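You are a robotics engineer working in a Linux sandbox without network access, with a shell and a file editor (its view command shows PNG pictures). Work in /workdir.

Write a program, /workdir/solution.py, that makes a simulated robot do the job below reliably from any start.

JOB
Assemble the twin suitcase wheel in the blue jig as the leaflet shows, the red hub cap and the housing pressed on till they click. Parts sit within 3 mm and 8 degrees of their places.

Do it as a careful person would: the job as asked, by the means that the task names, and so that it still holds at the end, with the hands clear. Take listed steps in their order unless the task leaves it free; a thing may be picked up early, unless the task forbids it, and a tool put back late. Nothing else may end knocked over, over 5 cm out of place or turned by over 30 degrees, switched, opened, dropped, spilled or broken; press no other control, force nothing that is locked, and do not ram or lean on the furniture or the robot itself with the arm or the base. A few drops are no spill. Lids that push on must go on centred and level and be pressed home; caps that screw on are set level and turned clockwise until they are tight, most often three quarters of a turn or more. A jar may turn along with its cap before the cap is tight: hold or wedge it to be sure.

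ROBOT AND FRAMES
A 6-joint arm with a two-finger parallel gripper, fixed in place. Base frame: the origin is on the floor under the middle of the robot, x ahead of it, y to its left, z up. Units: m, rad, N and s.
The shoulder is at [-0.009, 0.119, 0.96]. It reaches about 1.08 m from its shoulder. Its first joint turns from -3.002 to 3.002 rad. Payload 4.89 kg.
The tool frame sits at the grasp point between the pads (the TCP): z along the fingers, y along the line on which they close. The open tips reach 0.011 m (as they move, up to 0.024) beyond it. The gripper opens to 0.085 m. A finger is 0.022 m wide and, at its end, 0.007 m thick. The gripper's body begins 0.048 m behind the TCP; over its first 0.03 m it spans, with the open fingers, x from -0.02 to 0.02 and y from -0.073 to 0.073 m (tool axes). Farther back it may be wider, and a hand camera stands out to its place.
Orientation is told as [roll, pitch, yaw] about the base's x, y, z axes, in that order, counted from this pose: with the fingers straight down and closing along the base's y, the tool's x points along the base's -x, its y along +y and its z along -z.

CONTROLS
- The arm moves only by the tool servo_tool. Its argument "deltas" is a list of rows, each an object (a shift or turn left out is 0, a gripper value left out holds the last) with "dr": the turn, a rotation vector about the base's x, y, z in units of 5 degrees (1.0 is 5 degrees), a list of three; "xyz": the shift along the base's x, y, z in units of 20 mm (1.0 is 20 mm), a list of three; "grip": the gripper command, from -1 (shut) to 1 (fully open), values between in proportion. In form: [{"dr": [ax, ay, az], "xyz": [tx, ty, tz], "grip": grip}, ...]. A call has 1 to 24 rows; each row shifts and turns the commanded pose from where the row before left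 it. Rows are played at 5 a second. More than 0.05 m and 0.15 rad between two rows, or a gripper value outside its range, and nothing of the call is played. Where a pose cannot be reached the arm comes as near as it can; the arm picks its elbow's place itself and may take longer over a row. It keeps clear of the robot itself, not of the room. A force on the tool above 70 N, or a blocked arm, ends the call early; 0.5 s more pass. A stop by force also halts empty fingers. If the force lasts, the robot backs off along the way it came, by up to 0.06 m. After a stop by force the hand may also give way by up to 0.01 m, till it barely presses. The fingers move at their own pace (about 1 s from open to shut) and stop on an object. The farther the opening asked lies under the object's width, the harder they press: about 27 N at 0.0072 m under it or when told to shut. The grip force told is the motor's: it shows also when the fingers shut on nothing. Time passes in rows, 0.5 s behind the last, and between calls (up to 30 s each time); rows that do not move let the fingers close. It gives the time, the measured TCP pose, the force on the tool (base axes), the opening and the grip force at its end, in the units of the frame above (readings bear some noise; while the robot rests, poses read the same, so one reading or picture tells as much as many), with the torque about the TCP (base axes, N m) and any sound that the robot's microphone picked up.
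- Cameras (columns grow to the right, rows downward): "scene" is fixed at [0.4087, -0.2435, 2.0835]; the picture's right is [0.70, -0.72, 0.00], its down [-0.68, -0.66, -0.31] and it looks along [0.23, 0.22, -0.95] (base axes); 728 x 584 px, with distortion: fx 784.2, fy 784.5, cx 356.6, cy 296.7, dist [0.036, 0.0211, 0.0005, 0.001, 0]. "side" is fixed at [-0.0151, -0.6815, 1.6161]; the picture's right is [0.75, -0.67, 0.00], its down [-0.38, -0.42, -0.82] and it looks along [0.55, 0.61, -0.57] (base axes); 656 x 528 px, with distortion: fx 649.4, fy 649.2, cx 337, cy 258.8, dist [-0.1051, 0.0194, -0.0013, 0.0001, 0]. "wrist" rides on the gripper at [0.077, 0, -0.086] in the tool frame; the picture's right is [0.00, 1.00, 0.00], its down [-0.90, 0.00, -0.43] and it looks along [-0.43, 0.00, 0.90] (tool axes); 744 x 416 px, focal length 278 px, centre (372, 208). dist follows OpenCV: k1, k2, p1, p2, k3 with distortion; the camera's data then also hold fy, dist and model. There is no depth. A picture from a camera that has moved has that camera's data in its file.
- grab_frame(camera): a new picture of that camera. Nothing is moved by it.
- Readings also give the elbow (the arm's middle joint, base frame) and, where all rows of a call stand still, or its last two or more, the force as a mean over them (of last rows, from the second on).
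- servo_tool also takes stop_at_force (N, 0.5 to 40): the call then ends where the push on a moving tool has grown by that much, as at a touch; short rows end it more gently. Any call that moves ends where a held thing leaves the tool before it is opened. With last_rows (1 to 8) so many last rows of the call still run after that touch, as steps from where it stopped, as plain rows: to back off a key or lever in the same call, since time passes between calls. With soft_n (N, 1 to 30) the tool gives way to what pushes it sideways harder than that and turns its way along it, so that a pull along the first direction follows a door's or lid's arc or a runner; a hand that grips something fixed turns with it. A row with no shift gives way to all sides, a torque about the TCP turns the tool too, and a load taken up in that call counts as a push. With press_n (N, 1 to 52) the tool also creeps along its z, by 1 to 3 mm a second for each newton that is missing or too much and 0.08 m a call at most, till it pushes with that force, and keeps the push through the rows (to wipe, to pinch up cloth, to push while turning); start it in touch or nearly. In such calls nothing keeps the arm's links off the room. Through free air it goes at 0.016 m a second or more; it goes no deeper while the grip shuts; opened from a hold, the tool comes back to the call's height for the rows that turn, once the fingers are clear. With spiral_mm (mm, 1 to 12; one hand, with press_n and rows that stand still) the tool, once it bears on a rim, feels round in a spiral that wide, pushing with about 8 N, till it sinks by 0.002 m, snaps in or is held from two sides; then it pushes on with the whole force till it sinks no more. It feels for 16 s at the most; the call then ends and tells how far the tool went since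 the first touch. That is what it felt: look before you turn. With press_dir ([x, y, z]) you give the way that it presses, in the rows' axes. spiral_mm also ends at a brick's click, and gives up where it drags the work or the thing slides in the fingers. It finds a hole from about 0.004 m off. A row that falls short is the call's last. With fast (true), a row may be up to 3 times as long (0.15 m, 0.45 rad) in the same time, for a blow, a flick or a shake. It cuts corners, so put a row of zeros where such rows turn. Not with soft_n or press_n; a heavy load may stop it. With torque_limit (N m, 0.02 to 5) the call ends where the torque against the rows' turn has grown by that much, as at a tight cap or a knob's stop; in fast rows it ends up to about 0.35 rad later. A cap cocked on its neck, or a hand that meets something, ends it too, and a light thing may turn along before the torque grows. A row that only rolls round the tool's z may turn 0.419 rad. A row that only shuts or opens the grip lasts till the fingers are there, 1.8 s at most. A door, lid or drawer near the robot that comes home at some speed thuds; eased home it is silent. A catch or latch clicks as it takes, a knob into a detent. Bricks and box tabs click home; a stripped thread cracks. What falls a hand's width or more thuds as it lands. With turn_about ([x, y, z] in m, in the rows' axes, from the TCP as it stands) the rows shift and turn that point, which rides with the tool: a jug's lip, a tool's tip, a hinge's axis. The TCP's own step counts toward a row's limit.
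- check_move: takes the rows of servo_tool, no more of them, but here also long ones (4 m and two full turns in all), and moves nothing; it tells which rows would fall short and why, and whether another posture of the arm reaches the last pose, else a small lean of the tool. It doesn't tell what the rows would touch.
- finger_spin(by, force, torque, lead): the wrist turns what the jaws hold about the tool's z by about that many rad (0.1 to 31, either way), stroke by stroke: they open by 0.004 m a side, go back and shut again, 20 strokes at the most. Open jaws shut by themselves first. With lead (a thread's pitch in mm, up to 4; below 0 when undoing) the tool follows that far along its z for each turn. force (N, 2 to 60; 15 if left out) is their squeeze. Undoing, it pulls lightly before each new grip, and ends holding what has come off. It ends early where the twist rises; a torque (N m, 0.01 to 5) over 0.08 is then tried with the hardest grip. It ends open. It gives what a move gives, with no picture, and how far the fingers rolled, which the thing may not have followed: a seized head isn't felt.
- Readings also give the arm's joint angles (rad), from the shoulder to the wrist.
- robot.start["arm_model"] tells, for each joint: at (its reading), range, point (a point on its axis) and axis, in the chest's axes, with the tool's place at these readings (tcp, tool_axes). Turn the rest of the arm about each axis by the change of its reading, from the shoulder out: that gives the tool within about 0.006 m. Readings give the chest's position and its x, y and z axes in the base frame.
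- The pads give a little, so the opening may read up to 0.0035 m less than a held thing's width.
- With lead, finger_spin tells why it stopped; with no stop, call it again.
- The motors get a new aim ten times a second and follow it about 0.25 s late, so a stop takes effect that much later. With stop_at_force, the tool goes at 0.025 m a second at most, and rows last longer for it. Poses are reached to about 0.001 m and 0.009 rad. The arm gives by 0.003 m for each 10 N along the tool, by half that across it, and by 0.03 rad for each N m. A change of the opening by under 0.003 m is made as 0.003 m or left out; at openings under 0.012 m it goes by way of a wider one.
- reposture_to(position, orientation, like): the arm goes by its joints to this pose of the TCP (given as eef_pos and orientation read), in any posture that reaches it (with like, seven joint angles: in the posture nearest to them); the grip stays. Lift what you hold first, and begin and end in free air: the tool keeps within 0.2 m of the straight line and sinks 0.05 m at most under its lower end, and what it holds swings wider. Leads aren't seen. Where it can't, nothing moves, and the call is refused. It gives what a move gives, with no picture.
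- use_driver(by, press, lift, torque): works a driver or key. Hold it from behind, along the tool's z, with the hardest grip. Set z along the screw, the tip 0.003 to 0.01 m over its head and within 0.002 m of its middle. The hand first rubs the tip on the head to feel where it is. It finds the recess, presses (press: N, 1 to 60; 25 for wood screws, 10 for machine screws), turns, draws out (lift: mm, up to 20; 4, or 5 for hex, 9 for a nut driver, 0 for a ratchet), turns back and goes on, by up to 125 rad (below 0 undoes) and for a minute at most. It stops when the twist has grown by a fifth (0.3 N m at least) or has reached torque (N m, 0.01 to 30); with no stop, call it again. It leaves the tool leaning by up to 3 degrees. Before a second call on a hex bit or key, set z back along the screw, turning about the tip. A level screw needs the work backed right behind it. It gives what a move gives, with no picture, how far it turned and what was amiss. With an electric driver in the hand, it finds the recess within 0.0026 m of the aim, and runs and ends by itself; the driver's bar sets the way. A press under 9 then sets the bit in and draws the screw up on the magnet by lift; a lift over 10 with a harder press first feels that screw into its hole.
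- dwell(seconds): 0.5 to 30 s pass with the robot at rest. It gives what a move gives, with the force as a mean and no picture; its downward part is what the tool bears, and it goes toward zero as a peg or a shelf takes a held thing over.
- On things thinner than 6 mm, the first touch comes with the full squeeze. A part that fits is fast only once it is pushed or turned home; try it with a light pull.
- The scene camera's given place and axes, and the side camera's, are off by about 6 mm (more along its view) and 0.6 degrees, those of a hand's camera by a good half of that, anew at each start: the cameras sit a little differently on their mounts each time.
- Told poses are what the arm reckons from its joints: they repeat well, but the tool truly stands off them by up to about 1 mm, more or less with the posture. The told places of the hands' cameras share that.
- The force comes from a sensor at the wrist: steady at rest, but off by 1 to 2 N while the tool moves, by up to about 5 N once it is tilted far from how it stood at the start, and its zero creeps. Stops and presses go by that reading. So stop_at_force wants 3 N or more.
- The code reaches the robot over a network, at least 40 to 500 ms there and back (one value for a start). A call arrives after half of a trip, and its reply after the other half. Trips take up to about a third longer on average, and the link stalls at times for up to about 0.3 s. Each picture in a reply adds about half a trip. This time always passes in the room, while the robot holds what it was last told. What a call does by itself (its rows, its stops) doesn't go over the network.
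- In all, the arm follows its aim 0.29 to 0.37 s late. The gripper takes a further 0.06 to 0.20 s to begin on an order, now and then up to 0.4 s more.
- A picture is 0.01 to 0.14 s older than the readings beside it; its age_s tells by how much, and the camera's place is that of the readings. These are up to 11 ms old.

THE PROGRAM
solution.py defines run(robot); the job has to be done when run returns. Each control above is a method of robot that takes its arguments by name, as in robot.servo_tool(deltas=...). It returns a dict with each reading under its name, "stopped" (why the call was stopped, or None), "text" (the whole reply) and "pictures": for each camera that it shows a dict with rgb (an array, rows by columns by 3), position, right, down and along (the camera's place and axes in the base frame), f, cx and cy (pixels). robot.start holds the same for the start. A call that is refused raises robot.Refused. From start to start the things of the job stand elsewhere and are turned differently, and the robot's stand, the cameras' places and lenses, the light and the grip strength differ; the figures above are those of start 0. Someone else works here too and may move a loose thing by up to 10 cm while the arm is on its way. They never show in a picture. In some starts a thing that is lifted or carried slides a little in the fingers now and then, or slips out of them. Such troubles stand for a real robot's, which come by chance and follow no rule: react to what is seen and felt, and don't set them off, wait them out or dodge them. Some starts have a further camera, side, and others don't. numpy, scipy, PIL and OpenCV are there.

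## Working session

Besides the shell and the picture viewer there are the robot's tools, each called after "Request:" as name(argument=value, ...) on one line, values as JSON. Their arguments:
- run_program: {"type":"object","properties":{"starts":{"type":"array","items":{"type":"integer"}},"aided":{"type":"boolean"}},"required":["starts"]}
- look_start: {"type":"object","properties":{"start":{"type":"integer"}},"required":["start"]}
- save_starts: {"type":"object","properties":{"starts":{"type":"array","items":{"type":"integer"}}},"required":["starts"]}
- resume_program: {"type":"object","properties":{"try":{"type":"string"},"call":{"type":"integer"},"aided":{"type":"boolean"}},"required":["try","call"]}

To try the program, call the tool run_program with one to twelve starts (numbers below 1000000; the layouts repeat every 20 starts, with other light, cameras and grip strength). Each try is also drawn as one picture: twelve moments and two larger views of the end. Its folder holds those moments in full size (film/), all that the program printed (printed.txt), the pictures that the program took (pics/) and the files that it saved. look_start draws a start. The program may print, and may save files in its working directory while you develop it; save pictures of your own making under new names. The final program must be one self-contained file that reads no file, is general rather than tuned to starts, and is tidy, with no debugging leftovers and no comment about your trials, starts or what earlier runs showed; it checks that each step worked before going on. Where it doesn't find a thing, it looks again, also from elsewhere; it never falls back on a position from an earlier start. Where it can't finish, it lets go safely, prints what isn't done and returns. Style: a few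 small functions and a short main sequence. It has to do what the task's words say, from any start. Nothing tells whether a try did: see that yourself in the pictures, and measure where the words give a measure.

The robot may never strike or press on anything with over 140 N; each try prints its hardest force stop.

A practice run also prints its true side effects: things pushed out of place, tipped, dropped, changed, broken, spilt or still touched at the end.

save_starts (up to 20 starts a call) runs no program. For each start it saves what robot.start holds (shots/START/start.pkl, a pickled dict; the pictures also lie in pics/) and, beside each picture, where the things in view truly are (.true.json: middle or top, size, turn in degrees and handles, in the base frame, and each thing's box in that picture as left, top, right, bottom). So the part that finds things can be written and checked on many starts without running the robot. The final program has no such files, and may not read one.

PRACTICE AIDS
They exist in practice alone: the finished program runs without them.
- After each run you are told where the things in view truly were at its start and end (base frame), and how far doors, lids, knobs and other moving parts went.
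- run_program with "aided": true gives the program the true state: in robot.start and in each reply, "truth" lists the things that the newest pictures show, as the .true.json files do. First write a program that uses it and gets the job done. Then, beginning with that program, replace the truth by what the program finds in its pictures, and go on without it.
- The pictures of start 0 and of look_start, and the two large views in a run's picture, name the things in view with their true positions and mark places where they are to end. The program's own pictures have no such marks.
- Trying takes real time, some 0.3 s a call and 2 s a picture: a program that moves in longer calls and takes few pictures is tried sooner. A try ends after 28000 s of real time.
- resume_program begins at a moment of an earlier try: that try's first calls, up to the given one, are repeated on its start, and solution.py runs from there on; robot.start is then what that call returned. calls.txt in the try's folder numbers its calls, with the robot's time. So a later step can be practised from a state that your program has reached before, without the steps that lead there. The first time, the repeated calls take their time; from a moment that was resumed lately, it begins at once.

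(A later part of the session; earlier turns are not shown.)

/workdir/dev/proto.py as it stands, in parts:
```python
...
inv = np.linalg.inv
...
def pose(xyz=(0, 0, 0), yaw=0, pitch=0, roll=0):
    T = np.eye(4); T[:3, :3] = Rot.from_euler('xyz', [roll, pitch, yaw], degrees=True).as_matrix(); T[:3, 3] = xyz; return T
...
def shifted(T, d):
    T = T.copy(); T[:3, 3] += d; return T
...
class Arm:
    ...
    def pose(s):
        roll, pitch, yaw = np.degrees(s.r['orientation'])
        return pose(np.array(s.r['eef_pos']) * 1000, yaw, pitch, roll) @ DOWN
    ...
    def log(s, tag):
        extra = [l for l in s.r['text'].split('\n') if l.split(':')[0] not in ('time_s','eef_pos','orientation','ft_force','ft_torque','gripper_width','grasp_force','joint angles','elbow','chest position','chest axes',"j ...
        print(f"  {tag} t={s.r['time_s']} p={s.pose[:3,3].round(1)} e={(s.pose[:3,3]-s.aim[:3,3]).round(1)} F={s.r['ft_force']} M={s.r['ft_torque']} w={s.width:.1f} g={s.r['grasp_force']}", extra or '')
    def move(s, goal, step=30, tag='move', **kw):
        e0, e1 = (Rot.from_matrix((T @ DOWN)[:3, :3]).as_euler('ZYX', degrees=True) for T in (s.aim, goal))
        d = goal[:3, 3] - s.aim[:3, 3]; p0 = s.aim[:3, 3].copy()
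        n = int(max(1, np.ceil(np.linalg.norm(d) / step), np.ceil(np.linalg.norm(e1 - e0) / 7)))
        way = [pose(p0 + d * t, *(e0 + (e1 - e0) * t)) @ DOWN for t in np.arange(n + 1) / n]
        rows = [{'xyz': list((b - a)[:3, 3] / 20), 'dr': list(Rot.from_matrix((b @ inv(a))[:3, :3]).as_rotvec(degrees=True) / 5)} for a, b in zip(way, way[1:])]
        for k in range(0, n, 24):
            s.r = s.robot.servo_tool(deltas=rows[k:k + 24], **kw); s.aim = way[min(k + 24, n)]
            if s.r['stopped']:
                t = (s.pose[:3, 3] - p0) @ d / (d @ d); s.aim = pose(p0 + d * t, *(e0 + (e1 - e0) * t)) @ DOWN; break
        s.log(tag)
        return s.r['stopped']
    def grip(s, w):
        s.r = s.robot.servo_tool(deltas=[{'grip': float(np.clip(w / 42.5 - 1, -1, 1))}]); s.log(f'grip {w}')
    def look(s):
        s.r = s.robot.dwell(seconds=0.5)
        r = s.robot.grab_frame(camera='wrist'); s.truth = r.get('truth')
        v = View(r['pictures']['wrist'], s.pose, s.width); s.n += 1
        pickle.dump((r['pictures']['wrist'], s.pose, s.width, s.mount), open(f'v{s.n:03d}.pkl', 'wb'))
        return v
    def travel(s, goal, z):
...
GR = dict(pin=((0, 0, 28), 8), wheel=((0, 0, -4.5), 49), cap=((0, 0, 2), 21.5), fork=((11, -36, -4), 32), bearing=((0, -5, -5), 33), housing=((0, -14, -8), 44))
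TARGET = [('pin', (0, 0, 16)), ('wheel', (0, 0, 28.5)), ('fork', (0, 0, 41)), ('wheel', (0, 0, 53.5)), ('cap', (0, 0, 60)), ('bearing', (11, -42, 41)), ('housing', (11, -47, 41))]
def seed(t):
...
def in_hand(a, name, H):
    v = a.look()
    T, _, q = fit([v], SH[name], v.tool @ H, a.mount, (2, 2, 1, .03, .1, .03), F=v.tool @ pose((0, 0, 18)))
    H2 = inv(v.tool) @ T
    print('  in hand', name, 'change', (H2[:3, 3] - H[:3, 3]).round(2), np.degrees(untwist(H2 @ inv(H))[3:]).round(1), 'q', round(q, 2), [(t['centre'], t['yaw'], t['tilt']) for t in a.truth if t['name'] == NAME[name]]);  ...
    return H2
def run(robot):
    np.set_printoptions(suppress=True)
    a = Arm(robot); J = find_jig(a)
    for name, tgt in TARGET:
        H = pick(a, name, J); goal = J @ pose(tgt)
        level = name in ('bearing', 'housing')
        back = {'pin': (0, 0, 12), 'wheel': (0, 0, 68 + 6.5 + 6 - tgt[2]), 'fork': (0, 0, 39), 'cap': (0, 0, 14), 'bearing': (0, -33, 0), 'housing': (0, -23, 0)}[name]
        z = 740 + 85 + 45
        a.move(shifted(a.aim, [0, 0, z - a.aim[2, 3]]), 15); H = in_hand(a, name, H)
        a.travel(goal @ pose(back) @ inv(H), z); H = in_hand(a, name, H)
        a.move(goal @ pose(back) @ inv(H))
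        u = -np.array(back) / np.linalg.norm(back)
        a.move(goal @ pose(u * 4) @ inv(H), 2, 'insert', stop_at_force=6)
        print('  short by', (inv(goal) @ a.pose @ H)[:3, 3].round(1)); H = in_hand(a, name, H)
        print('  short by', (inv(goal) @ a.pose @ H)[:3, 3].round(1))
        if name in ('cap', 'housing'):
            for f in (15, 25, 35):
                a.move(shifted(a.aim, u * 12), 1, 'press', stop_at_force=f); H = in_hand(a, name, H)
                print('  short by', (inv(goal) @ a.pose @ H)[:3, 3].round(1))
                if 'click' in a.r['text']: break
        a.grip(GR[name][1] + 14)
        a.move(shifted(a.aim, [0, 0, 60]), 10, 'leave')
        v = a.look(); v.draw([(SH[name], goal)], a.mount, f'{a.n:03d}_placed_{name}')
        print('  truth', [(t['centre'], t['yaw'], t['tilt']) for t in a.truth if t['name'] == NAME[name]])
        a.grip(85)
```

```bash
cd /workdir && sed -e 's/the force on the tool changed by as much as was asked; the commanded pose now lies on the row.s line, as far along as the tool got/FS/' -e 's/ M=\[[^]]*\]//' runs/006_start3/printed.txt | grep -v "^  move" | head -90 | cut -c1-210
```

```text
jig [720.48  60.82 740.25] [-0.   0.1  0.3] [-0.7317 -3.4078 -1.7258  0.0008 -0.0017 -0.0013] 0.8378562927246094
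pin {'name': 'axle pin', 'centre': [0.495, 0.05, 0.766], 'size': [0.022, 0.022, 0.052], 'yaw': 99.0, 'tilt': 0, 'foot_top_z': [0.74, 0.792]}
  fit [495.33  50.87 741.4 ] [-0.  -0.1 -0. ] 0.9095199704170227
  grip 24 t=54.5 p=[503.1  48.2 823.3] e=[-0.1 -1.8 -0.2] F=[0.8, 0.1, 0.2] w=24.4 g=0.0 ['mean force: [0.84, 0.22, 0.25]']
  down t=59.0 p=[495.7  49.6 793.7] e=[ 0.4 -1.3 -0.2] F=[0.3, 0.1, 0.1] w=24.4 g=0.0 
  grip 0 t=60.4 p=[495.6  49.6 793.5] e=[ 0.3 -1.3 -0.4] F=[0.4, 0.1, 0.0] w=8.1 g=29.8 ['mean force: [0.47, 0.18, -0.04]']
  lift t=61.8 p=[495.1  49.4 808.4] e=[-0.2 -1.5 -0.5] F=[1.0, 0.0, -2.2] w=8.1 g=29.7 
  in hand pin change [-0.11 -0.87 -0.6 ] [-0.3 -0.1 -0. ] q 0.8 [([0.494, 0.049, 0.842], 99.0, 0)]
  in hand pin change [ 0.45 -0.06 -0.53] [ 0.1 -0.1 -0. ] q 0.93 [([0.72, 0.058, 0.792], 9.0, 0)]
  insert t=74.3 p=[720.2  58.  815. ] e=[-0.2 -2.   0. ] F=[0.5, 0.1, 0.1] w=8.1 g=29.8 ["stopped in row 4: FS"]
  short by [-0.2 -2.2  7.8]
  in hand pin change [ 0.46 -0.44 -0.31] [-0.  -0.3  0.1] q 0.86 [([0.72, 0.057, 0.788], 9.0, 0)]
  short by [-0.7 -1.9  8.1]
  grip 22 t=77.3 p=[720.2  58.  815.1] e=[-0.2 -2.   0.1] F=[0.6, 0.0, 0.0] w=21.6 g=0.0 ['mean force: [0.55, 0.01, -0.22]']
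  leave t=79.3 p=[720.2  58.2 875.2] e=[-0.2 -1.8  0.2] F=[0.8, -0.4, -0.8] w=21.6 g=0.1 
  truth [([0.72, 0.06, 0.782], 8.0, 0)]
  grip 85 t=82.8 p=[720.3  58.2 875. ] e=[-0.1 -1.8  0. ] F=[0.7, -0.6, -0.7] w=85.1 g=0.2 ['mean force: [0.61, -0.49, -0.68]']
wheel {'name': 'suitcase wheel', 'centre': [0.599, 0.246, 0.746], 'size': [0.049, 0.049, 0.013], 'yaw': 8.0, 'tilt': 0, 'foot_top_z': [0.74, 0.753]}
  fit [599.06 247.   747.48] [-0.1 -0.2  0. ] 0.8087691068649292
  grip 65 t=101.3 p=[606.7 244.3 803.8] e=[-0.5 -1.7  0.3] F=[0.6, 0.0, -1.1] w=65.2 g=0.0 ['mean force: [0.57, 0.23, -1.02]']
  down t=107.1 p=[599.  244.4 764.5] e=[ 0.  -2.6  0.3] F=[1.0, -0.2, -0.5] w=65.2 g=0.0 
  grip 0 t=109.3 p=[599.1 244.5 764.8] e=[ 0.1 -2.5  0.6] F=[1.1, 0.1, -0.7] w=50.1 g=30.0 ['mean force: [1.11, -0.06, -0.54]']
  lift t=110.8 p=[599.  244.7 779.5] e=[ 0.  -2.3  0.3] F=[0.6, -0.7, -1.7] w=50.1 g=29.8 
  in hand wheel change [ 0.33 -1.96  0.07] [-1.8  4.1 -0.2] q 0.58 [([0.598, 0.244, 0.852], 8.0, 0), ([0.8, 0.266, 0.746], -143.0, 0)]
  in hand wheel change [ 0.08 -0.76 -0.1 ] [ 0.  -0.3  0.2] q 0.64 [([0.72, 0.057, 0.821], -82.0, 4), ([0.8, 0.266, 0.746], -143.0, 0)]
  insert t=123.8 p=[722.2  59.4 833. ] e=[ 0.9 -2.1  0. ] F=[0.9, -0.5, -0.4] w=50.1 g=29.7 ["stopped in row 6: FS"]
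  short by [ 0.9 -2.2 47. ]
  in hand wheel change [-0.35  0.02  0.17] [-0.   0.2 -0.5] q 0.65 [([0.72, 0.057, 0.815], -82.0, 4), ([0.8, 0.266, 0.746], -143.0, 0)]
  short by [ 0.1 -2.3 47.1]
  grip 63 t=126.6 p=[721.3  59.5 833.3] e=[ 0.  -2.   0.3] F=[0.5, -0.2, 0.0] w=62.7 g=0.0 ['mean force: [0.58, -0.15, 0.09]']
  leave t=128.6 p=[721.5  59.5 893.1] e=[ 0.2 -2.   0.1] F=[0.4, -0.5, -1.1] w=62.7 g=0.1 
  truth [([0.72, -0.047, 0.746], 122.0, 180), ([0.8, 0.266, 0.746], -143.0, 0)]
  grip 85 t=131.8 p=[721.5  59.5 893.1] e=[ 0.2 -2.   0.1] F=[0.5, -0.5, -1.2] w=84.8 g=0.2 ['mean force: [0.4, -0.45, -1.21]']
fork {'name': 'wheel fork', 'centre': [0.799, -0.132, 0.768], 'size': [0.037, 0.032, 0.074], 'yaw': 14.0, 'tilt': 90, 'foot_top_z': [0.752, 0.784]}
  fit [ 784.15 -107.39  769.35] [-0.1 -0.1 14.6] 0.7320459485054016
  grip 48 t=149.6 p=[ 801.3 -142.8  826. ] e=[ 0.3 -2.8  0.5] F=[1.3, -0.1, -0.2] w=47.9 g=0.0 ['mean force: [1.43, -0.1, -0.19]']
  down t=155.1 p=[ 804.1 -142.2  789. ] e=[ 0.3 -2.8  0. ] F=[-0.2, -0.7, -0.5] w=47.9 g=0.0 
  grip 0 t=156.7 p=[ 804.  -142.2  789.3] e=[ 0.2 -2.8  0.3] F=[-0.2, -0.8, -0.3] w=31.9 g=29.7 ['mean force: [-0.25, -0.67, -0.34]']
  lift t=158.2 p=[ 805.1 -142.3  803.9] e=[ 1.3 -2.9 -0.1] F=[0.4, -0.4, -2.2] w=31.9 g=30.0 
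  in hand fork change [ 0.52 -0.4  -1.59] [-1.3  3.1  0.7] q 0.67 [([0.798, -0.132, 0.849], 14.0, 90)]
  in hand fork change [-0.43 -0.1   1.95] [-0.1 -3.9 -0.2] q 0.69 [([0.729, 0.029, 0.819], 0.0, 87)]
  insert t=171.6 p=[732.8  19.4 809. ] e=[ 0.3 -2.5  0. ] F=[0.5, -0.3, -0.5] w=31.9 g=30.0 ["stopped in row 18: FS"]
  short by [ 0.5 -2.4  8.6]
  in hand fork change [ 0.5  -0.41 -1.04] [-0.1 -0.1 -1.7] q 0.29 [([0.73, 0.029, 0.792], 3.0, 130)]
  short by [ 0.2 -1.9  9.5]
  grip 46 t=174.6 p=[732.9  19.5 809.1] e=[ 0.4 -2.4  0.1] F=[0.6, -1.0, 0.2] w=45.6 g=0.0 ['mean force: [0.71, -0.96, -0.01]']
  leave t=176.6 p=[732.8  19.2 869.5] e=[ 0.3 -2.7  0.5] F=[0.6, -0.6, -0.5] w=45.6 g=0.0 
  truth [([0.728, 0.029, 0.786], 2.0, 137)]
  grip 85 t=179.7 p=[732.8  19.2 869.3] e=[ 0.3 -2.7  0.3] F=[0.4, -0.8, -0.6] w=85.1 g=0.0 ['mean force: [0.6, -0.5, -0.51]']
wheel {'name': 'suitcase wheel', 'centre': [0.72, -0.047, 0.746], 'size': [0.049, 0.049, 0.013], 'yaw': 122.0, 'tilt': 180, 'foot_top_z': [0.74, 0.753]}
  fit [720.35 -46.   747.73] [ -0.2   0.2 122. ] 0.8649023771286011
  grip 65 t=197.9 p=[728.4 -49.8 804.1] e=[ 0.2 -2.8  0.6] F=[0.8, -0.4, -0.4] w=65.2 g=0.1 ['mean force: [0.84, -0.55, -0.49]']
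  down t=207.1 p=[721.4 -47.9 764.9] e=[ 1.1 -1.9  0.4] F=[0.4, -0.4, -0.5] w=65.2 g=0.0 
  grip 0 t=209.2 p=[721.4 -47.9 765.1] e=[ 1.1 -1.9  0.6] F=[0.6, -0.5, -0.6] w=49.3 g=29.3 ['mean force: [0.65, -0.26, -0.47]']
  lift t=210.6 p=[721.2 -47.7 780. ] e=[ 0.9 -1.7  0.5] F=[1.0, -0.3, -0.8] w=49.3 g=29.6 
  in hand wheel change [ 1.1  -0.02  0.14] [-0.3  3.4  0.1] q 0.64 [([0.72, -0.047, 0.852], 122.0, 180), ([0.8, 0.266, 0.746], -143.0, 0)]
  in hand wheel change [ 0.43 -0.26  0.09] [ 0.7 -0.6  0.3] q 0.67 [([0.721, 0.057, 0.821], -89.0, 176), ([0.8, 0.266, 0.746], -143.0, 0)]
  insert t=228.1 p=[721.7  59.8 833.3] e=[ 0.9 -2.7  0. ] F=[0.5, -0.7, -0.6] w=49.3 g=29.8 ["stopped in row 6: FS"]
  short by [ 0.9 -2.6 22. ]
  in hand wheel change [-0.09 -0.25  0.16] [ 2.2 -0.4 -0.1] q 0.68 [([0.721, 0.057, 0.815], -89.0, 177), ([0.8, 0.266, 0.746], -143.0, 0)]
  short by [ 0.7 -2.7 21.8]
  grip 63 t=231.0 p=[721.7  59.8 833.3] e=[ 0.9 -2.7  0. ] F=[0.4, -0.8, -1.2] w=63.3 g=0.1 ['mean force: [0.31, -0.81, -0.87]']
  leave t=233.0 p=[721.2  59.8 893.4] e=[ 0.4 -2.7  0.1] F=[0.8, -0.6, -2.1] w=63.3 g=0.1 
  truth [([0.735, 0.013, 0.777], 134.0, 21), ([0.8, 0.266, 0.746], -143.0, 0)]
  grip 85 t=236.0 p=[721.2  59.8 893.1] e=[ 0.4 -2.7 -0.2] F=[0.7, -0.7, -2.2] w=85.1 g=0.1 ['mean force: [0.8, -0.73, -2.05]']
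cap {'name': 'hub cap', 'centre': [0.819, 0.0, 0.746], 'size': [0.022, 0.022, 0.011], 'yaw': 30.0, 'tilt': 0, 'foot_top_z': [0.74, 0.751]}
  fit [819.88   0.32 740.16] [-0.  0. -0.] 0.9108717441558838
  grip 37.5 t=253.9 p=[828.   -1.7 803.4] e=[ 0.8 -1.7 -0.1] F=[0.5, -1.2, -1.0] w=37.2 g=0.1 ['mean force: [0.57, -1.37, -1.0]']
  down t=259.8 p=[820.8  -1.3 766.1] e=[ 0.9 -1.6 -0.3] F=[1.3, -1.2, 0.1] w=37.2 g=0.0 
  grip 0 t=261.3 p=[820.8  -1.3 766.4] e=[ 0.9 -1.6 -0. ] F=[1.0, -1.3, 0.6] w=21.6 g=29.6 ['mean force: [1.03, -1.24, 0.35]']
  lift t=262.7 p=[820.8  -1.3 781.7] e=[ 0.9 -1.6  0.3] F=[0.2, -0.4, -1.4] w=21.6 g=30.0 
  in hand cap change [-0.04 -1.62 -0.09] [ 0.1 -1.4 -0. ] q 0.77 [([0.819, -0.002, 0.849], 30.0, 0)]
  in hand cap change [ 1.05 -0.07 -0.68] [-0.7  2.4  0.1] q 0.87 [([0.721, 0.058, 0.82], -60.0, 1)]
  insert t=275.3 p=[723.2  57.4 834.6] e=[ 2.3 -2.  -0. ] F=[0.6, -1.5, 0.4] w=21.6 g=30.2 ["stopped in row 6: FS"]
  short by [ 2.3 -2.   8.8]
  in hand cap change [-0.43 -0.02 -0.56] [0.1 0.1 0.1] q 0.83 [([0.722, 0.057, 0.814], -60.0, 1)]
  short by [ 2.2 -2.4  9.4]
  press t=279.5 p=[723.2  57.1 833.7] e=[ 2.3 -2.3  0. ] F=[1.0, -0.6, -0.4] w=22.1 g=29.7 ["stopped in row 10: FS"]
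  in hand cap change [ 0.72 -0.05 -0.26] [0.6 9.2 0. ] q 0.79 [([0.721, 0.057, 0.814], -58.0, 11)]
  short by [ 1.2 -1.8  9. ]
  press t=284.4 p=[722.7  57.7 826.9] e=[ 1.8 -1.7  5.2] F=[-0.7, 0.7, 10.6] w=22.1 g=29.3 
  in hand cap change [-0.03 -0.09 -0.5 ] [ 0.2 -0.7  0.1] q 0.77 [([0.722, 0.058, 0.807], -57.0, 10)]
  short by [ 1.7 -1.4  2.5]
  press t=289.2 p=[723.1  57.3 819. ] e=[ 2.2 -2.1  9.3] F=[-3.2, 2.2, 20.5] w=21.6 g=30.1 ['heard: snap']
  in hand cap change [-2.15  1.84  0.7 ] [ -0.1 -17.4   0. ] q 0.25 [([0.722, 0.058, 0.807], -48.0, 3)]
  short by [ 3.9 -4.1 -6.2]
  grip 35.5 t=293.0 p=[722.9  57.2 819.2] e=[ 2.  -2.2  9.5] F=[0.5, 0.0, -0.6] w=35.3 g=0.0 ['mean force: [0.56, 0.04, -0.07]']
  leave t=295.0 p=[722.1  57.4 869.8] e=[ 1.2 -2.   0.1] F=[0.3, -0.3, -0.3] w=35.3 g=0.0 
  truth [([0.72, 0.06, 0.807], -48.0, 0)]
  grip 85 t=298.4 p=[722.1  57.4 869.5] e=[ 1.2 -2.  -0.2] F=[0.6, -0.4, -0.5] w=84.8 g=0.0 ['mean force: [0.44, -0.38, -0.37]']
```

View /workdir/runs/006_start3/film.png

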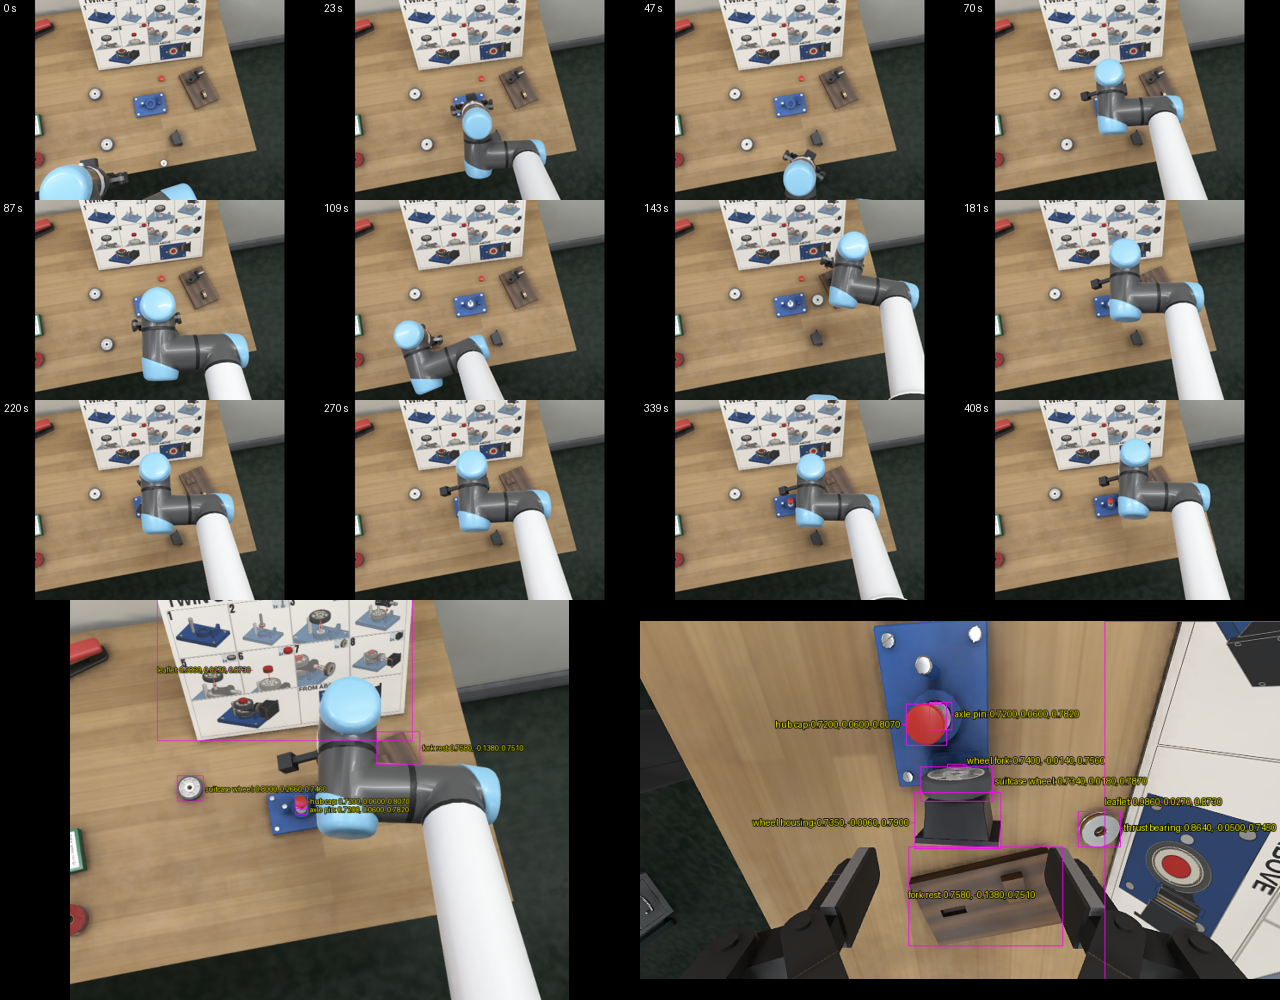

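```bash
cd /workdir && sed -e 's/the force on the tool changed by as much as was asked; the commanded pose now lies on the row.s line, as far along as the tool got/FS/' -e 's/ F=.*//' runs/006_start3/printed.txt | head -60 | cut -c1-110
```

```text
  move t=3.2 p=[737.8  55.2 880. ] e=[ 0.1 -0.4  0. ]
  move t=4.4 p=[737.6  55.5 850.7] e=[-0.1 -0.1 -0.2]
  move t=9.5 p=[723.4  65.2 829.9] e=[-0.1 -0.6 -0.1]
  move t=10.5 p=[723.4  65.3 826.7] e=[-0.1 -0.5  0.2]
  move t=13.0 p=[723.5  65.3 829.8] e=[ 0.  -0.5 -0.2]
  move t=15.1 p=[714.8  45.9 830.4] e=[-0.3 -1.4  0.4]
  move t=16.1 p=[714.9  46.1 815.8] e=[-0.2 -1.2  0.2]
  move t=18.6 p=[714.8  46.3 829.6] e=[-0.3 -1.  -0.4]
  move t=21.2 p=[706.5  60.4 829.9] e=[-0.1 -1.5 -0.1]
  move t=22.2 p=[706.9  60.5 815.4] e=[ 0.3 -1.4 -0.2]
  move t=24.6 p=[706.7  60.5 829.9] e=[ 0.1 -1.4 -0.1]
  move t=27.3 p=[714.7  74.6 829.9] e=[-0.4 -1.9 -0.1]
  move t=28.3 p=[714.9  75.5 815.1] e=[-0.2 -1.  -0.5]
  move t=30.7 p=[714.8  75.3 829.8] e=[-0.3 -1.2 -0.2]
  move t=32.8 p=[723.4  56.4 829.6] e=[-0.1 -1.6 -0.4]
  move t=33.8 p=[723.4  56.3 826.9] e=[-0.1 -1.7  0.4]
jig [720.48  60.82 740.25] [-0.   0.1  0.3] [-0.7317 -3.4078 -1.7258  0.0008 -0.0017 -0.0013] 0.83785629272460
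  move t=37.9 p=[723.5  56.3 879.9] e=[ 0.  -1.7 -0.1]
  move t=41.3 p=[608.8  59.1 924.9] e=[ 0.3 -1.7  0.7]
pin {'name': 'axle pin', 'centre': [0.495, 0.05, 0.766], 'size': [0.022, 0.022, 0.052], 'yaw': 99.0, 'tilt': 0
  move t=44.0 p=[493.7  49.6 850.2] e=[ 0.2 -1.6  0.2]
  move t=45.2 p=[494.   49.4 824. ] e=[ 0.5 -1.8 -0. ]
  move t=47.9 p=[493.5  49.8 849.7] e=[-0.  -1.4 -0.3]
  move t=49.9 p=[503.   48.2 849.7] e=[-0.2 -1.8 -0.3]
  move t=51.1 p=[503.   48.2 823.2] e=[-0.2 -1.8 -0.3]
  fit [495.33  50.87 741.4 ] [-0.  -0.1 -0. ] 0.9095199704170227
  grip 24 t=54.5 p=[503.1  48.2 823.3] e=[-0.1 -1.8 -0.2]
  move t=55.5 p=[502.9  48.1 829.3] e=[-0.3 -1.9 -0.7]
  move t=56.5 p=[495.6  49.6 833.6] e=[ 0.3 -1.3 -0.3]
  down t=59.0 p=[495.7  49.6 793.7] e=[ 0.4 -1.3 -0.2]
  grip 0 t=60.4 p=[495.6  49.6 793.5] e=[ 0.3 -1.3 -0.4]
  lift t=61.8 p=[495.1  49.4 808.4] e=[-0.2 -1.5 -0.5]
  move t=63.6 p=[495.2  49.6 869.9] e=[-0.1 -1.3 -0.1]
  in hand pin change [-0.11 -0.87 -0.6 ] [-0.3 -0.1 -0. ] q 0.8 [([0.494, 0.049, 0.842], 99.0, 0)]
  move t=68.5 p=[720.4  58.7 869.1] e=[-0.1 -1.9 -0.9]
  move t=70.2 p=[720.5  58.8 819.1] e=[ 0.  -1.8 -0.7]
  in hand pin change [ 0.45 -0.06 -0.53] [ 0.1 -0.1 -0. ] q 0.93 [([0.72, 0.058, 0.792], 9.0, 0)]
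  move t=72.8 p=[720.4  57.7 818.3] e=[-0.  -2.3 -0.9]
  insert t=74.3 p=[720.2  58.  815. ] e=[-0.2 -2.   0. ]
  short by [-0.2 -2.2  7.8]
  in hand pin change [ 0.46 -0.44 -0.31] [-0.  -0.3  0.1] q 0.86 [([0.72, 0.057, 0.788], 9.0, 0)]
  short by [-0.7 -1.9  8.1]
  grip 22 t=77.3 p=[720.2  58.  815.1] e=[-0.2 -2.   0.1]
  leave t=79.3 p=[720.2  58.2 875.2] e=[-0.2 -1.8  0.2]
  truth [([0.72, 0.06, 0.782], 8.0, 0)]
  grip 85 t=82.8 p=[720.3  58.2 875. ] e=[-0.1 -1.8  0. ]
  move t=83.8 p=[720.4  58.1 880. ] e=[-0.  -1.9  0. ]
  move t=87.2 p=[608.7  59.  924.6] e=[ 0.2 -1.8  0.4]
wheel {'name': 'suitcase wheel', 'centre': [0.599, 0.246, 0.746], 'size': [0.049, 0.049, 0.013], 'yaw': 8.0, '
  move t=90.0 p=[597.4 245.3 850.2] e=[-0.1 -1.9  0.2]
  move t=91.6 p=[596.7 245.2 803.7] e=[-0.8 -2.  -0.3]
  move t=94.7 p=[597.1 245.3 850.1] e=[-0.4 -1.9  0.1]
  move t=96.7 p=[606.9 244.4 850.1] e=[-0.3 -1.6  0.1]
  move t=98.3 p=[606.8 244.4 803.7] e=[-0.4 -1.6  0.2]
  fit [599.06 247.   747.48] [-0.1 -0.2  0. ] 0.8087691068649292
  grip 65 t=101.3 p=[606.7 244.3 803.8] e=[-0.5 -1.7  0.3]
  move t=102.5 p=[607.1 244.2 829.8] e=[-0.1 -1.8 -0.2]
  move t=103.5 p=[598.7 245.5 830.2] e=[-0.3 -1.5  0.2]
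  move t=104.7 p=[598.5 245.5 804.5] e=[-0.5 -1.5  0.3]
  down t=107.1 p=[599.  244.4 764.5] e=[ 0.  -2.6  0.3]
```

```bash
cd /workdir && python3 - <<'EOF'
s=open('dev/proto.py').read()
s=s.replace("""        s.log(tag)
        return s.r['stopped']
""","""        s.log(tag)
        if np.linalg.norm(s.r['ft_force']) < 4:
            e = Rot.from_matrix((s.pose @ inv(s.aim))[:3, :3]).as_rotvec()
            s.aim[:3, 3] += 0.6 * (s.pose - s.aim)[:3, 3]; s.aim[:3, :3] = Rot.from_rotvec(0.3 * e).as_matrix() @ s.aim[:3, :3]
        return s.r['stopped']
    def settle(s, goal):
        for _ in range(4):
            s.move(goal, tag='settle')
            if np.linalg.norm((s.pose - goal)[:3, 3]) < 0.6: break
""")
s=s.replace("        a.move(goal @ pose(back) @ inv(H))\n","        a.settle(goal @ pose(back) @ inv(H))\n")
s=s.replace("('cap', (0, 0, 60))","('cap', (0, 0, 61.5))")
s=s.replace("for f in (15, 25, 35):\n                a.move(shifted(a.aim, u * 12), 1, 'press', stop_at_force=f); H = in_hand(a, name, H)","for f in (15, 25, 35, 40):\n                a.move(shifted(a.aim, u * (6 + f * 0.35)), 1, 'press', stop_at_force=f); heard = a.r['text']; H = in_hand(a, name, H)")
s=s.replace("if 'click' in a.r['text']: break","if 'heard' in heard: break")
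open('dev/proto.py','w').write(s)
EOF
cp dev/proto.py solution.py
cat > dev/log.sh <<'EOF'
sed -e 's/the force on the tool changed by as much as was asked; the commanded pose now lies on the row.s line, as far along as the tool got/FS/' -e "s/\['mean force[^]]*\]'\]//" $1/printed.txt | grep -v "^  move" | cut -c1-230
EOF
```

```text
(no output)
```

Request:
run_program(starts=[3], aided=true)

```text
start 3: the program ran to its end; ended at 416 s after 300 calls; force stops 0; side effects: none; picture: runs/007_start3/film.png
truly, at the start (base frame, m): axle pin middle [0.495, 0.05, 0.766], turned 99.0 degrees; suitcase wheel middle [0.599, 0.246, 0.746], turned 8.0 degrees; suitcase wheel middle [0.8, 0.266, 0.746], turned -143.0 degrees; wheel fork middle [0.799, -0.132, 0.768], turned 14.0 degrees; thrust bearing middle [0.719, -0.148, 0.763], turned 14.0 degrees; hub cap middle [0.819, 0.0, 0.746], turned 30.0 degrees; wheel housing middle [0.573, -0.009, 0.76], turned 12.0 degrees; roll of webbing middle [0.59, 0.505, 0.75], turned -90.0 degrees
truly, at the end (base frame, m): suitcase wheel middle [0.72, 0.061, 0.768], turned -82.0 degrees; suitcase wheel middle [0.72, 0.061, 0.794], turned 130.0 degrees; wheel fork middle [0.728, 0.034, 0.781], turned 0.0 degrees; thrust bearing middle [0.731, 0.018, 0.781], turned 0.0 degrees; hub cap middle [0.72, 0.06, 0.807], turned -59.0 degrees; wheel housing middle [0.731, -0.003, 0.781], turned 0.0 degrees; fork rest middle [0.757, -0.138, 0.751], turned -76.0 degrees; leaflet middle [0.986, 0.027, 0.873], turned -92.0 degrees
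truly, parts that move: white card box inner wall turns from 90 (shut) to 0 (open) degrees: -0 at the start, -0 to -0 on the way, -0 at the end; stapler arm turns from 0 (shut) to 9 (open) degrees: -0 at the start, -0 to -0 on the way, -0 at the end; white card box front wall turns from 90 (shut) to 0 (open) degrees: -0 at the start, -0 to -0 on the way, -0 at the end
.1 p=[732.2 -25.2 793.7] e=[ 0.4 -0.1 -0.1] F=[0.0, -0.7, -0.1] M=[0.09, 0.03, 0.0] w=45.1 g=29.4 
  in hand housing change [ 0.54 -0.35 -0.53] [-0.  -0.1 -0. ] q 0.83 [([0.732, -0.026, 0.778], 0.0, 93)]
  settle t=381.6 p=[732.2 -25.2 792.8] e=[ 0.   0.4 -0.4] F=[0.4, -0.9, -0.7] M=[0.13, 0.06, 0.0] w=45.1 g=29.7 
  insert t=385.3 p=[731.7  -2.3 795.3] e=[-0.4 -0.   2.1] F=[-0.3, -3.2, 2.7] M=[0.13, 0.11, 0.16] w=45.1 g=29.8 ['heard: snap', "stopped in row 14: the force on the tool changed by as much as was asked; the commanded pose now lies on the row's line, as far along as the tool got"]
  short by [-0.5  0.2  2. ]
  in hand housing change [ 0.31  0.34 -0.78] [-0.   1.3  0.3] q 0.65 [([0.731, -0.003, 0.78], 0.0, 93)]
  short by [-0.3  0.3  2.6]
  press t=389.5 p=[731.8  -2.  795.2] e=[-0.3  0.   2. ] F=[0.9, -3.4, 1.8] M=[0.09, 0.14, 0.07] w=45.1 g=29.1 ["stopped in row 10: the force on the tool changed by as much as was asked; the commanded pose now lies on the row's line, as far along as the tool got"]
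  in hand housing change [ 0.47 -0.13 -0.51] [ 0.5  0.8 -0. ] q 0.6 [([0.731, -0.003, 0.78], 0.0, 93)]
  short by [-0.2  1.1  3. ]
  press t=394.9 p=[731.8   4.6 795.4] e=[-0.1 -8.2  1. ] F=[0.2, -24.7, 3.3] M=[-0.15, 0.27, -0.04] w=43.7 g=24.9 
  in hand housing change [ 1.27  0.32 -2.62] [-1.3 -1.2  0.1] q 0.34 [([0.731, -0.003, 0.781], 0.0, 91)]
  short by [0.2 9.5 5.8]
  press t=401.9 p=[731.5  26.8 797.5] e=[-0.4 -4.2  3.1] F=[-5.4, -15.7, 8.4] M=[-0.02, 0.21, 0.19] w=33.3 g=27.8 
  in hand housing change [0.88 1.58 0.52] [-0.6  0.8  1.3] q 0.25 [([0.731, -0.003, 0.781], 0.0, 91)]
  short by [ 1.5 32.2  7.5]
  press t=407.6 p=[731.2  27.2 797.9] e=[-0.7  0.   3.5] F=[-1.0, -4.7, -0.3] M=[0.13, 0.01, 0.09] w=33.3 g=28.2 ["stopped in row 17: the force on the tool changed by as much as was asked; the commanded pose now lies on the row's line, as far along as the tool got"]
  in hand housing change [ 0.73 -0.31  0.89] [ 1.3  2.5 -0.8] q 0.33 [([0.731, -0.003, 0.782], 0.0, 90)]
  short by [ 0.8 32.9  6.6]
  grip 58 t=411.0 p=[731.1  27.  797.8] e=[-0.8 -0.2  3.4] F=[-0.3, -0.6, -1.1] M=[0.07, -0.02, 0.0] w=58.5 g=0.0 ['mean force: [-0.29, -0.68, -1.16]']
  leave t=413.0 p=[731.6  28.3 857.3] e=[-0.3  1.1  2.9] F=[0.7, -1.0, -0.8] M=[0.12, 0.11, 0.0] w=58.5 g=0.1 
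  truth [([0.731, -0.003, 0.781], 0.0, 91)]
  grip 85 t=415.9 p=[731.6  28.3 857.1] e=[-0.1  0.4  1. ] F=[0.9, -1.0, -1.0] M=[0.13, 0.14, 0.0] w=85.1 g=0.1 ['mean force: [0.8, -1.02, -0.92]']
```

```bash
cd /workdir && sh dev/log.sh runs/007_start3 | grep -v -e "^  grip [1-9]" -e "^  lift" -e "^  leave" | cut -c1-190
```

```text
jig [720.55  60.83 740.3 ] [-0.   0.   0.2] [-0.3395 -3.2429 -1.866   0.0014 -0.0035 -0.0002] 0.8353287577629089
pin {'name': 'axle pin', 'centre': [0.495, 0.05, 0.766], 'size': [0.022, 0.022, 0.052], 'yaw': 99.0, 'tilt': 0, 'foot_top_z': [0.74, 0.792]}
  fit [495.43  50.94 741.37] [-0. -0.  0.] 0.8925275802612305
  down t=58.7 p=[495.5  50.5 794.1] e=[ 0.1 -0.5  0.3] F=[0.9, -0.5, 0.1] M=[0.07, 0.13, 0.0] w=24.4 g=0.1 
  grip 0 t=60.1 p=[495.4  50.5 794. ] e=[-0.1 -0.2  0. ] F=[0.7, -0.8, 0.1] M=[0.09, 0.08, 0.02] w=8.1 g=30.3 
  in hand pin change [-0.31  0.47 -0.04] [ 0.1 -0.3 -0.1] q 0.68 [([0.494, 0.05, 0.842], 99.0, 0)]
  in hand pin change [ 0.3  -0.62 -0.55] [-0.5  0.2  0. ] q 0.89 [([0.719, 0.061, 0.793], 9.0, 0)]
  settle t=72.5 p=[720.8  61.5 821.4] e=[0.2 0.6 1.1] F=[0.9, 0.1, 0.0] M=[0.01, 0.14, 0.0] w=8.1 g=29.8 
  settle t=73.5 p=[720.9  60.5 820.1] e=[ 0.3 -0.4 -0.2] F=[0.1, -0.3, -0.5] M=[0.07, 0.02, 0.0] w=8.1 g=30.3 
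  insert t=75.9 p=[720.3  60.4 810. ] e=[-0.4 -0.4 -0. ] F=[2.3, -0.5, 0.0] M=[0.07, 0.28, 0.01] w=8.1 g=29.8 ["stopped in row 8: FS"]
  short by [-0.3 -0.4  1.7]
  in hand pin change [ 0.83  0.15 -0.52] [ 0.1 -0.1  0. ] q 0.8 [([0.72, 0.06, 0.782], 9.0, 0)]
  short by [-0.2  0.3  2.2]
  truth [([0.72, 0.06, 0.782], 9.0, 0)]
wheel {'name': 'suitcase wheel', 'centre': [0.599, 0.246, 0.746], 'size': [0.049, 0.049, 0.013], 'yaw': 8.0, 'tilt': 0, 'foot_top_z': [0.74, 0.753]}
  fit [598.76 247.22 748.  ] [-0.1 -0.2  0. ] 0.8779851198196411
  down t=108.7 p=[598.9 247.2 763.8] e=[ 0.2 -0.  -1. ] F=[0.9, -0.5, 0.0] M=[0.08, 0.13, -0.01] w=65.2 g=0.1 
  grip 0 t=110.9 p=[598.9 247.2 764.1] e=[ 0.1 -0.  -0.1] F=[1.0, -0.3, -0.9] M=[0.05, 0.16, -0.01] w=50.1 g=29.6 
  in hand wheel change [0.63 0.13 0.27] [-0.5  4.2 -0.1] q 0.58 [([0.598, 0.247, 0.853], 8.0, 0), ([0.8, 0.266, 0.746], -143.0, 0)]
  in hand wheel change [-0.31 -0.31  0.29] [-0.6 -0.7  0.1] q 0.63 [([0.72, 0.059, 0.82], -82.0, 4), ([0.8, 0.266, 0.746], -143.0, 0)]
  settle t=123.5 p=[721.4  60.6 837.6] e=[ 0.4 -0.8  0.1] F=[0.5, -0.1, -0.4] M=[0.01, 0.09, -0.01] w=50.1 g=28.8 
  settle t=124.5 p=[720.6  61.9 837.6] e=[-0.4  0.5  0.1] F=[0.3, -0.8, -0.7] M=[0.12, 0.06, -0.02] w=50.1 g=28.9 
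  settle t=125.5 p=[721.5  61.7 837.6] e=[0.5 0.3 0.1] F=[0.0, -0.2, -0.4] M=[0.04, 0.01, 0.0] w=50.1 g=28.7 
  insert t=128.9 p=[721.2  61.9 817.7] e=[ 0.   0.4 -0. ] F=[0.9, 0.8, -0.9] M=[0.01, 0.11, 0.0] w=50.1 g=29.2 ["stopped in row 13: FS"]
  short by [ 0.2  0.5 32.2]
  in hand wheel change [-0.36 -0.16  0.11] [ 0.5  0.1 -0.4] q 0.6 [([0.72, 0.06, 0.8], -81.0, 3), ([0.8, 0.266, 0.746], -143.0, 0)]
  short by [ 0.1  0.1 32.2]
  truth [([0.72, 0.06, 0.768], -82.0, 0), ([0.8, 0.266, 0.746], -143.0, 0)]
fork {'name': 'wheel fork', 'centre': [0.799, -0.132, 0.768], 'size': [0.037, 0.032, 0.074], 'yaw': 14.0, 'tilt': 90, 'foot_top_z': [0.752, 0.784]}
  fit [ 784.26 -107.44  769.45] [-0.1 -0.1 14.4] 0.722324550151825
  down t=161.3 p=[ 804.2 -139.2  789.3] e=[0.4 0.3 0.2] F=[1.1, 0.6, -0.2] M=[-0.07, 0.17, 0.02] w=47.9 g=0.0 
  grip 0 t=163.4 p=[ 804.2 -139.2  789.4] e=[0.1 0.1 0.2] F=[1.3, 0.3, -0.4] M=[-0.04, 0.19, 0.03] w=31.9 g=29.8 
  in hand fork change [ 0.07  0.32 -1.45] [-1.7  3.  -0.1] q 0.67 [([0.798, -0.133, 0.849], 15.0, 90)]
  in hand fork change [-0.2  -0.29  1.55] [ 1.2 -3.8 -0.3] q 0.66 [([0.729, 0.032, 0.818], 0.0, 87)]
  settle t=174.1 p=[732.1  24.3 839.4] e=[ 0.1 -0.7 -0.3] F=[-0.1, 0.2, -0.7] M=[-0.02, 0.01, -0.01] w=31.9 g=29.8 
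  settle t=175.1 p=[732.1  24.3 839.2] e=[ 0.1 -0.7 -0.5] F=[-0.1, 0.1, -0.7] M=[0.01, 0.0, -0.01] w=31.9 g=29.9 
  settle t=176.1 p=[732.2  25.4 840. ] e=[0.2 0.4 0.3] F=[0.2, -0.1, -0.9] M=[-0.01, 0.03, 0.01] w=31.9 g=29.5 
  insert t=181.1 p=[731.7  25.1 803.1] e=[-0.3  0.1  0. ] F=[0.8, -0.8, 0.2] M=[0.1, 0.06, 0.02] w=31.9 g=29.9 ["stopped in row 21: FS"]
  short by [-0.1  0.1  2.2]
  in hand fork change [ 0.38  0.36 -0.55] [-0.7  1.8  0.2] q 0.64 [([0.728, 0.033, 0.781], 0.0, 91)]
  short by [0.3 0.5 2.8]
  truth [([0.728, 0.033, 0.781], 0.0, 90)]
wheel {'name': 'suitcase wheel', 'centre': [0.8, 0.266, 0.746], 'size': [0.049, 0.049, 0.013], 'yaw': -143.0, 'tilt': 0, 'foot_top_z': [0.74, 0.753]}
  fit [800.11 267.13 747.77] [-0.1 -0.2  0. ] 0.9207207560539246
  down t=214.6 p=[800.7 267.  765.4] e=[ 0.7 -0.2  0.9] F=[0.5, -0.8, 0.1] M=[0.11, 0.07, 0.02] w=65.2 g=0.0 
  grip 0 t=216.6 p=[800.7 267.  765.4] e=[ 0.3 -0.1  0.3] F=[0.4, -0.8, 0.2] M=[0.11, 0.07, 0.02] w=50.1 g=29.4 
  in hand wheel change [ 0.43  0.04 -0.96] [-0.2 -0.2  0.1] q 0.85 [([0.72, 0.06, 0.768], -82.0, 0), ([0.8, 0.266, 0.851], -143.0, 0)]
  in hand wheel change [ 0.19 -0.31  1.22] [0.3 4.2 0.2] q 0.6 [([0.72, 0.06, 0.768], -82.0, 0), ([0.719, 0.06, 0.819], 128.0, 0)]
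  settle t=229.0 p=[720.4  61.  838.5] e=[-0.2  0.1 -0.2] F=[0.8, -1.2, -1.2] M=[0.13, 0.12, 0.0] w=50.1 g=29.1 
  insert t=232.4 p=[720.7  61.3 819.7] e=[ 0.1  0.4 -0. ] F=[0.1, -0.4, -1.5] M=[0.14, 0.04, 0.02] w=50.1 g=29.4 ["stopped in row 13: FS"]
  short by [0.  0.4 8. ]
  in hand wheel change [-0.05 -0.03 -0.14] [ 0.8 -0.5  0.1] q 0.57 [([0.72, 0.06, 0.769], -82.0, 0), ([0.72, 0.06, 0.801], 128.0, 4)]
  short by [0.1 0.4 8.2]
  truth [([0.72, 0.06, 0.768], -82.0, 0), ([0.72, 0.06, 0.794], 128.0, 0)]
cap {'name': 'hub cap', 'centre': [0.819, 0.0, 0.746], 'size': [0.022, 0.022, 0.011], 'yaw': 30.0, 'tilt': 0, 'foot_top_z': [0.74, 0.751]}
  fit [819.94   0.25 740.33] [-0.  0. -0.] 0.9041763544082642
  down t=264.2 p=[820.   -0.1 766.2] e=[ 0.1 -0.4 -0.4] F=[0.7, -0.7, -0.3] M=[0.08, 0.12, 0.03] w=37.5 g=0.1 
  grip 0 t=265.8 p=[820.   -0.1 766.4] e=[ 0.  -0.1  0. ] F=[0.7, -0.9, -0.1] M=[0.1, 0.13, 0.02] w=21.6 g=30.1 
  in hand cap change [ 0.41  0.11 -0.34] [ 0.   2.5 -0.1] q 0.87 [([0.819, -0.001, 0.849], 30.0, 0)]
  in hand cap change [ 0.12 -0.57 -0.56] [-0.7 -1.3  0.2] q 0.86 [([0.719, 0.059, 0.82], -60.0, 3)]
  settle t=278.0 p=[720.7  60.4 841.4] e=[-0.3 -0.5  0.4] F=[-0.2, -0.4, -0.6] M=[0.07, -0.03, 0.03] w=21.6 g=29.7 
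  settle t=279.0 p=[720.8  61.6 840.2] e=[-0.2  0.7 -0.8] F=[0.3, -0.4, -0.5] M=[0.04, 0.06, 0.02] w=21.6 g=29.7 
  settle t=280.0 p=[721.8  60.1 841.3] e=[ 0.8 -0.8  0.3] F=[0.4, -0.3, 0.2] M=[0.03, 0.07, 0.02] w=21.6 g=29.6 
  settle t=281.0 p=[721.   61.7 841.3] e=[0.  0.8 0.3] F=[0.9, -0.1, -0.5] M=[0.02, 0.12, 0.02] w=21.6 g=29.9 
  insert t=283.9 p=[721.2  60.4 828.8] e=[ 0.2 -0.6  0. ] F=[0.3, -0.4, 0.7] M=[0.04, 0.04, 0.03] w=21.6 g=29.5 ["stopped in row 10: FS"]
  short by [ 0.2 -0.5  1.8]
  in hand cap change [ 0.48 -0.2  -0.9 ] [-1.1 -0.8 -0.1] q 0.73 [([0.72, 0.06, 0.808], -60.0, 2)]
  short by [0.  0.1 2.7]
  press t=288.6 p=[721.6  60.9 827.7] e=[0.5 0.3 0. ] F=[-0.2, 0.2, 0.9] M=[0.0, -0.09, 0.02] w=21.6 g=30.0 ['heard: snap', "stopped in row 12: FS"]
  in hand cap change [-0.01  0.34 -0.31] [-0.9  0.6 -0. ] q 0.87 [([0.72, 0.06, 0.807], -60.0, 1)]
  short by [0.2 0.5 1.6]
  truth [([0.72, 0.06, 0.807], -60.0, 0)]
bearing {'name': 'thrust bearing', 'centre': [0.719, -0.148, 0.763], 'size': [0.033, 0.033, 0.01], 'yaw': 14.0, 'tilt': 90, 'foot_top_z': [0.746, 0.779]}
  fit [ 719.07 -146.85  764.18] [-0.1  0.  14.4] 0.7205823659896851
  down t=319.7 p=[ 719.8 -151.6  782.1] e=[-0.5  0.1 -0.5] F=[-0.3, -0.6, 0.2] M=[0.07, -0.04, 0.02] w=49.3 g=0.0 
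  grip 0 t=321.1 p=[ 719.8 -151.6  782.3] e=[-0.2  0.  -0. ] F=[-0.6, -0.8, 0.3] M=[0.11, -0.05, 0.03] w=33.3 g=29.4 
  in hand bearing change [ 0.82 -0.34 -1.18] [ 0.1 -0.3 -0.2] q 0.95 [([0.718, -0.148, 0.85], 14.0, 90)]
  in hand bearing change [-0.2  -0.02 -0.13] [ 0.1 -0.4  0.1] q 0.89 [([0.731, -0.017, 0.779], 0.0, 90)]
  settle t=332.0 p=[731.3 -19.8 798. ] e=[-0.4 -0.1 -0.1] F=[0.7, -1.0, -1.0] M=[0.13, 0.1, 0.02] w=33.3 g=29.6 
  insert t=336.4 p=[731.7  13.  799.9] e=[ 0.2 -0.   1.8] F=[0.5, 0.2, 2.2] M=[0.17, 0.1, 0.02] w=33.3 g=29.9 ["stopped in row 18: FS"]
  short by [ 0.1 -0.3  1.8]
  in hand bearing change [ 1.09 -0.33 -1.17] [0.  1.3 0.3] q 0.63 [([0.731, 0.017, 0.781], 0.0, 91)]
  short by [-0.2  0.6  3. ]
  truth [([0.731, 0.017, 0.781], -1.0, 91)]
housing {'name': 'wheel housing', 'centre': [0.573, -0.009, 0.76], 'size': [0.058, 0.04, 0.032], 'yaw': 12.0, 'tilt': 90, 'foot_top_z': [0.74, 0.78]}
  fit [570.28   5.98 761.55] [ 0.3  0.  12. ] 0.7968699336051941
  down t=368.1 p=[573.5  -8.1 775.4] e=[ 0.3 -0.3 -0.2] F=[0.8, -1.1, -0.2] M=[0.18, 0.12, 0.01] w=60.5 g=0.1 
  grip 0 t=370.1 p=[573.5  -8.1 775.5] e=[ 0.1 -0.1  0. ] F=[-0.5, -0.7, 0.1] M=[0.1, -0.06, 0.0] w=45.1 g=29.1 
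  in hand housing change [ 1.02  0.32 -0.86] [ 0.1 -2.6  0.2] q 0.82 [([0.573, -0.009, 0.854], 12.0, 90)]
  in hand housing change [ 0.54 -0.35 -0.53] [-0.  -0.1 -0. ] q 0.83 [([0.732, -0.026, 0.778], 0.0, 93)]
  settle t=381.6 p=[732.2 -25.2 792.8] e=[ 0.   0.4 -0.4] F=[0.4, -0.9, -0.7] M=[0.13, 0.06, 0.0] w=45.1 g=29.7 
  insert t=385.3 p=[731.7  -2.3 795.3] e=[-0.4 -0.   2.1] F=[-0.3, -3.2, 2.7] M=[0.13, 0.11, 0.16] w=45.1 g=29.8 ['heard: snap', "stopped in row 14: FS"]
  short by [-0.5  0.2  2. ]
  in hand housing change [ 0.31  0.34 -0.78] [-0.   1.3  0.3] q 0.65 [([0.731, -0.003, 0.78], 0.0, 93)]
  short by [-0.3  0.3  2.6]
  press t=389.5 p=[731.8  -2.  795.2] e=[-0.3  0.   2. ] F=[0.9, -3.4, 1.8] M=[0.09, 0.14, 0.07] w=45.1 g=29.1 ["stopped in row 10: FS"]
  in hand housing change [ 0.47 -0.13 -0.51] [ 0.5  0.8 -0. ] q 0.6 [([0.731, -0.003, 0.78], 0.0, 93)]
  short by [-0.2  1.1  3. ]
  press t=394.9 p=[731.8   4.6 795.4] e=[-0.1 -8.2  1. ] F=[0.2, -24.7, 3.3] M=[-0.15, 0.27, -0.04] w=43.7 g=24.9 
  in hand housing change [ 1.27  0.32 -2.62] [-1.3 -1.2  0.1] q 0.34 [([0.731, -0.003, 0.781], 0.0, 91)]
  short by [0.2 9.5 5.8]
  press t=401.9 p=[731.5  26.8 797.5] e=[-0.4 -4.2  3.1] F=[-5.4, -15.7, 8.4] M=[-0.02, 0.21, 0.19] w=33.3 g=27.8 
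  in hand housing change [0.88 1.58 0.52] [-0.6  0.8  1.3] q 0.25 [([0.731, -0.003, 0.781], 0.0, 91)]
  short by [ 1.5 32.2  7.5]
  press t=407.6 p=[731.2  27.2 797.9] e=[-0.7  0.   3.5] F=[-1.0, -4.7, -0.3] M=[0.13, 0.01, 0.09] w=33.3 g=28.2 ["stopped in row 17: FS"]
  in hand housing change [ 0.73 -0.31  0.89] [ 1.3  2.5 -0.8] q 0.33 [([0.731, -0.003, 0.782], 0.0, 90)]
  short by [ 0.8 32.9  6.6]
  truth [([0.731, -0.003, 0.781], 0.0, 91)]
```

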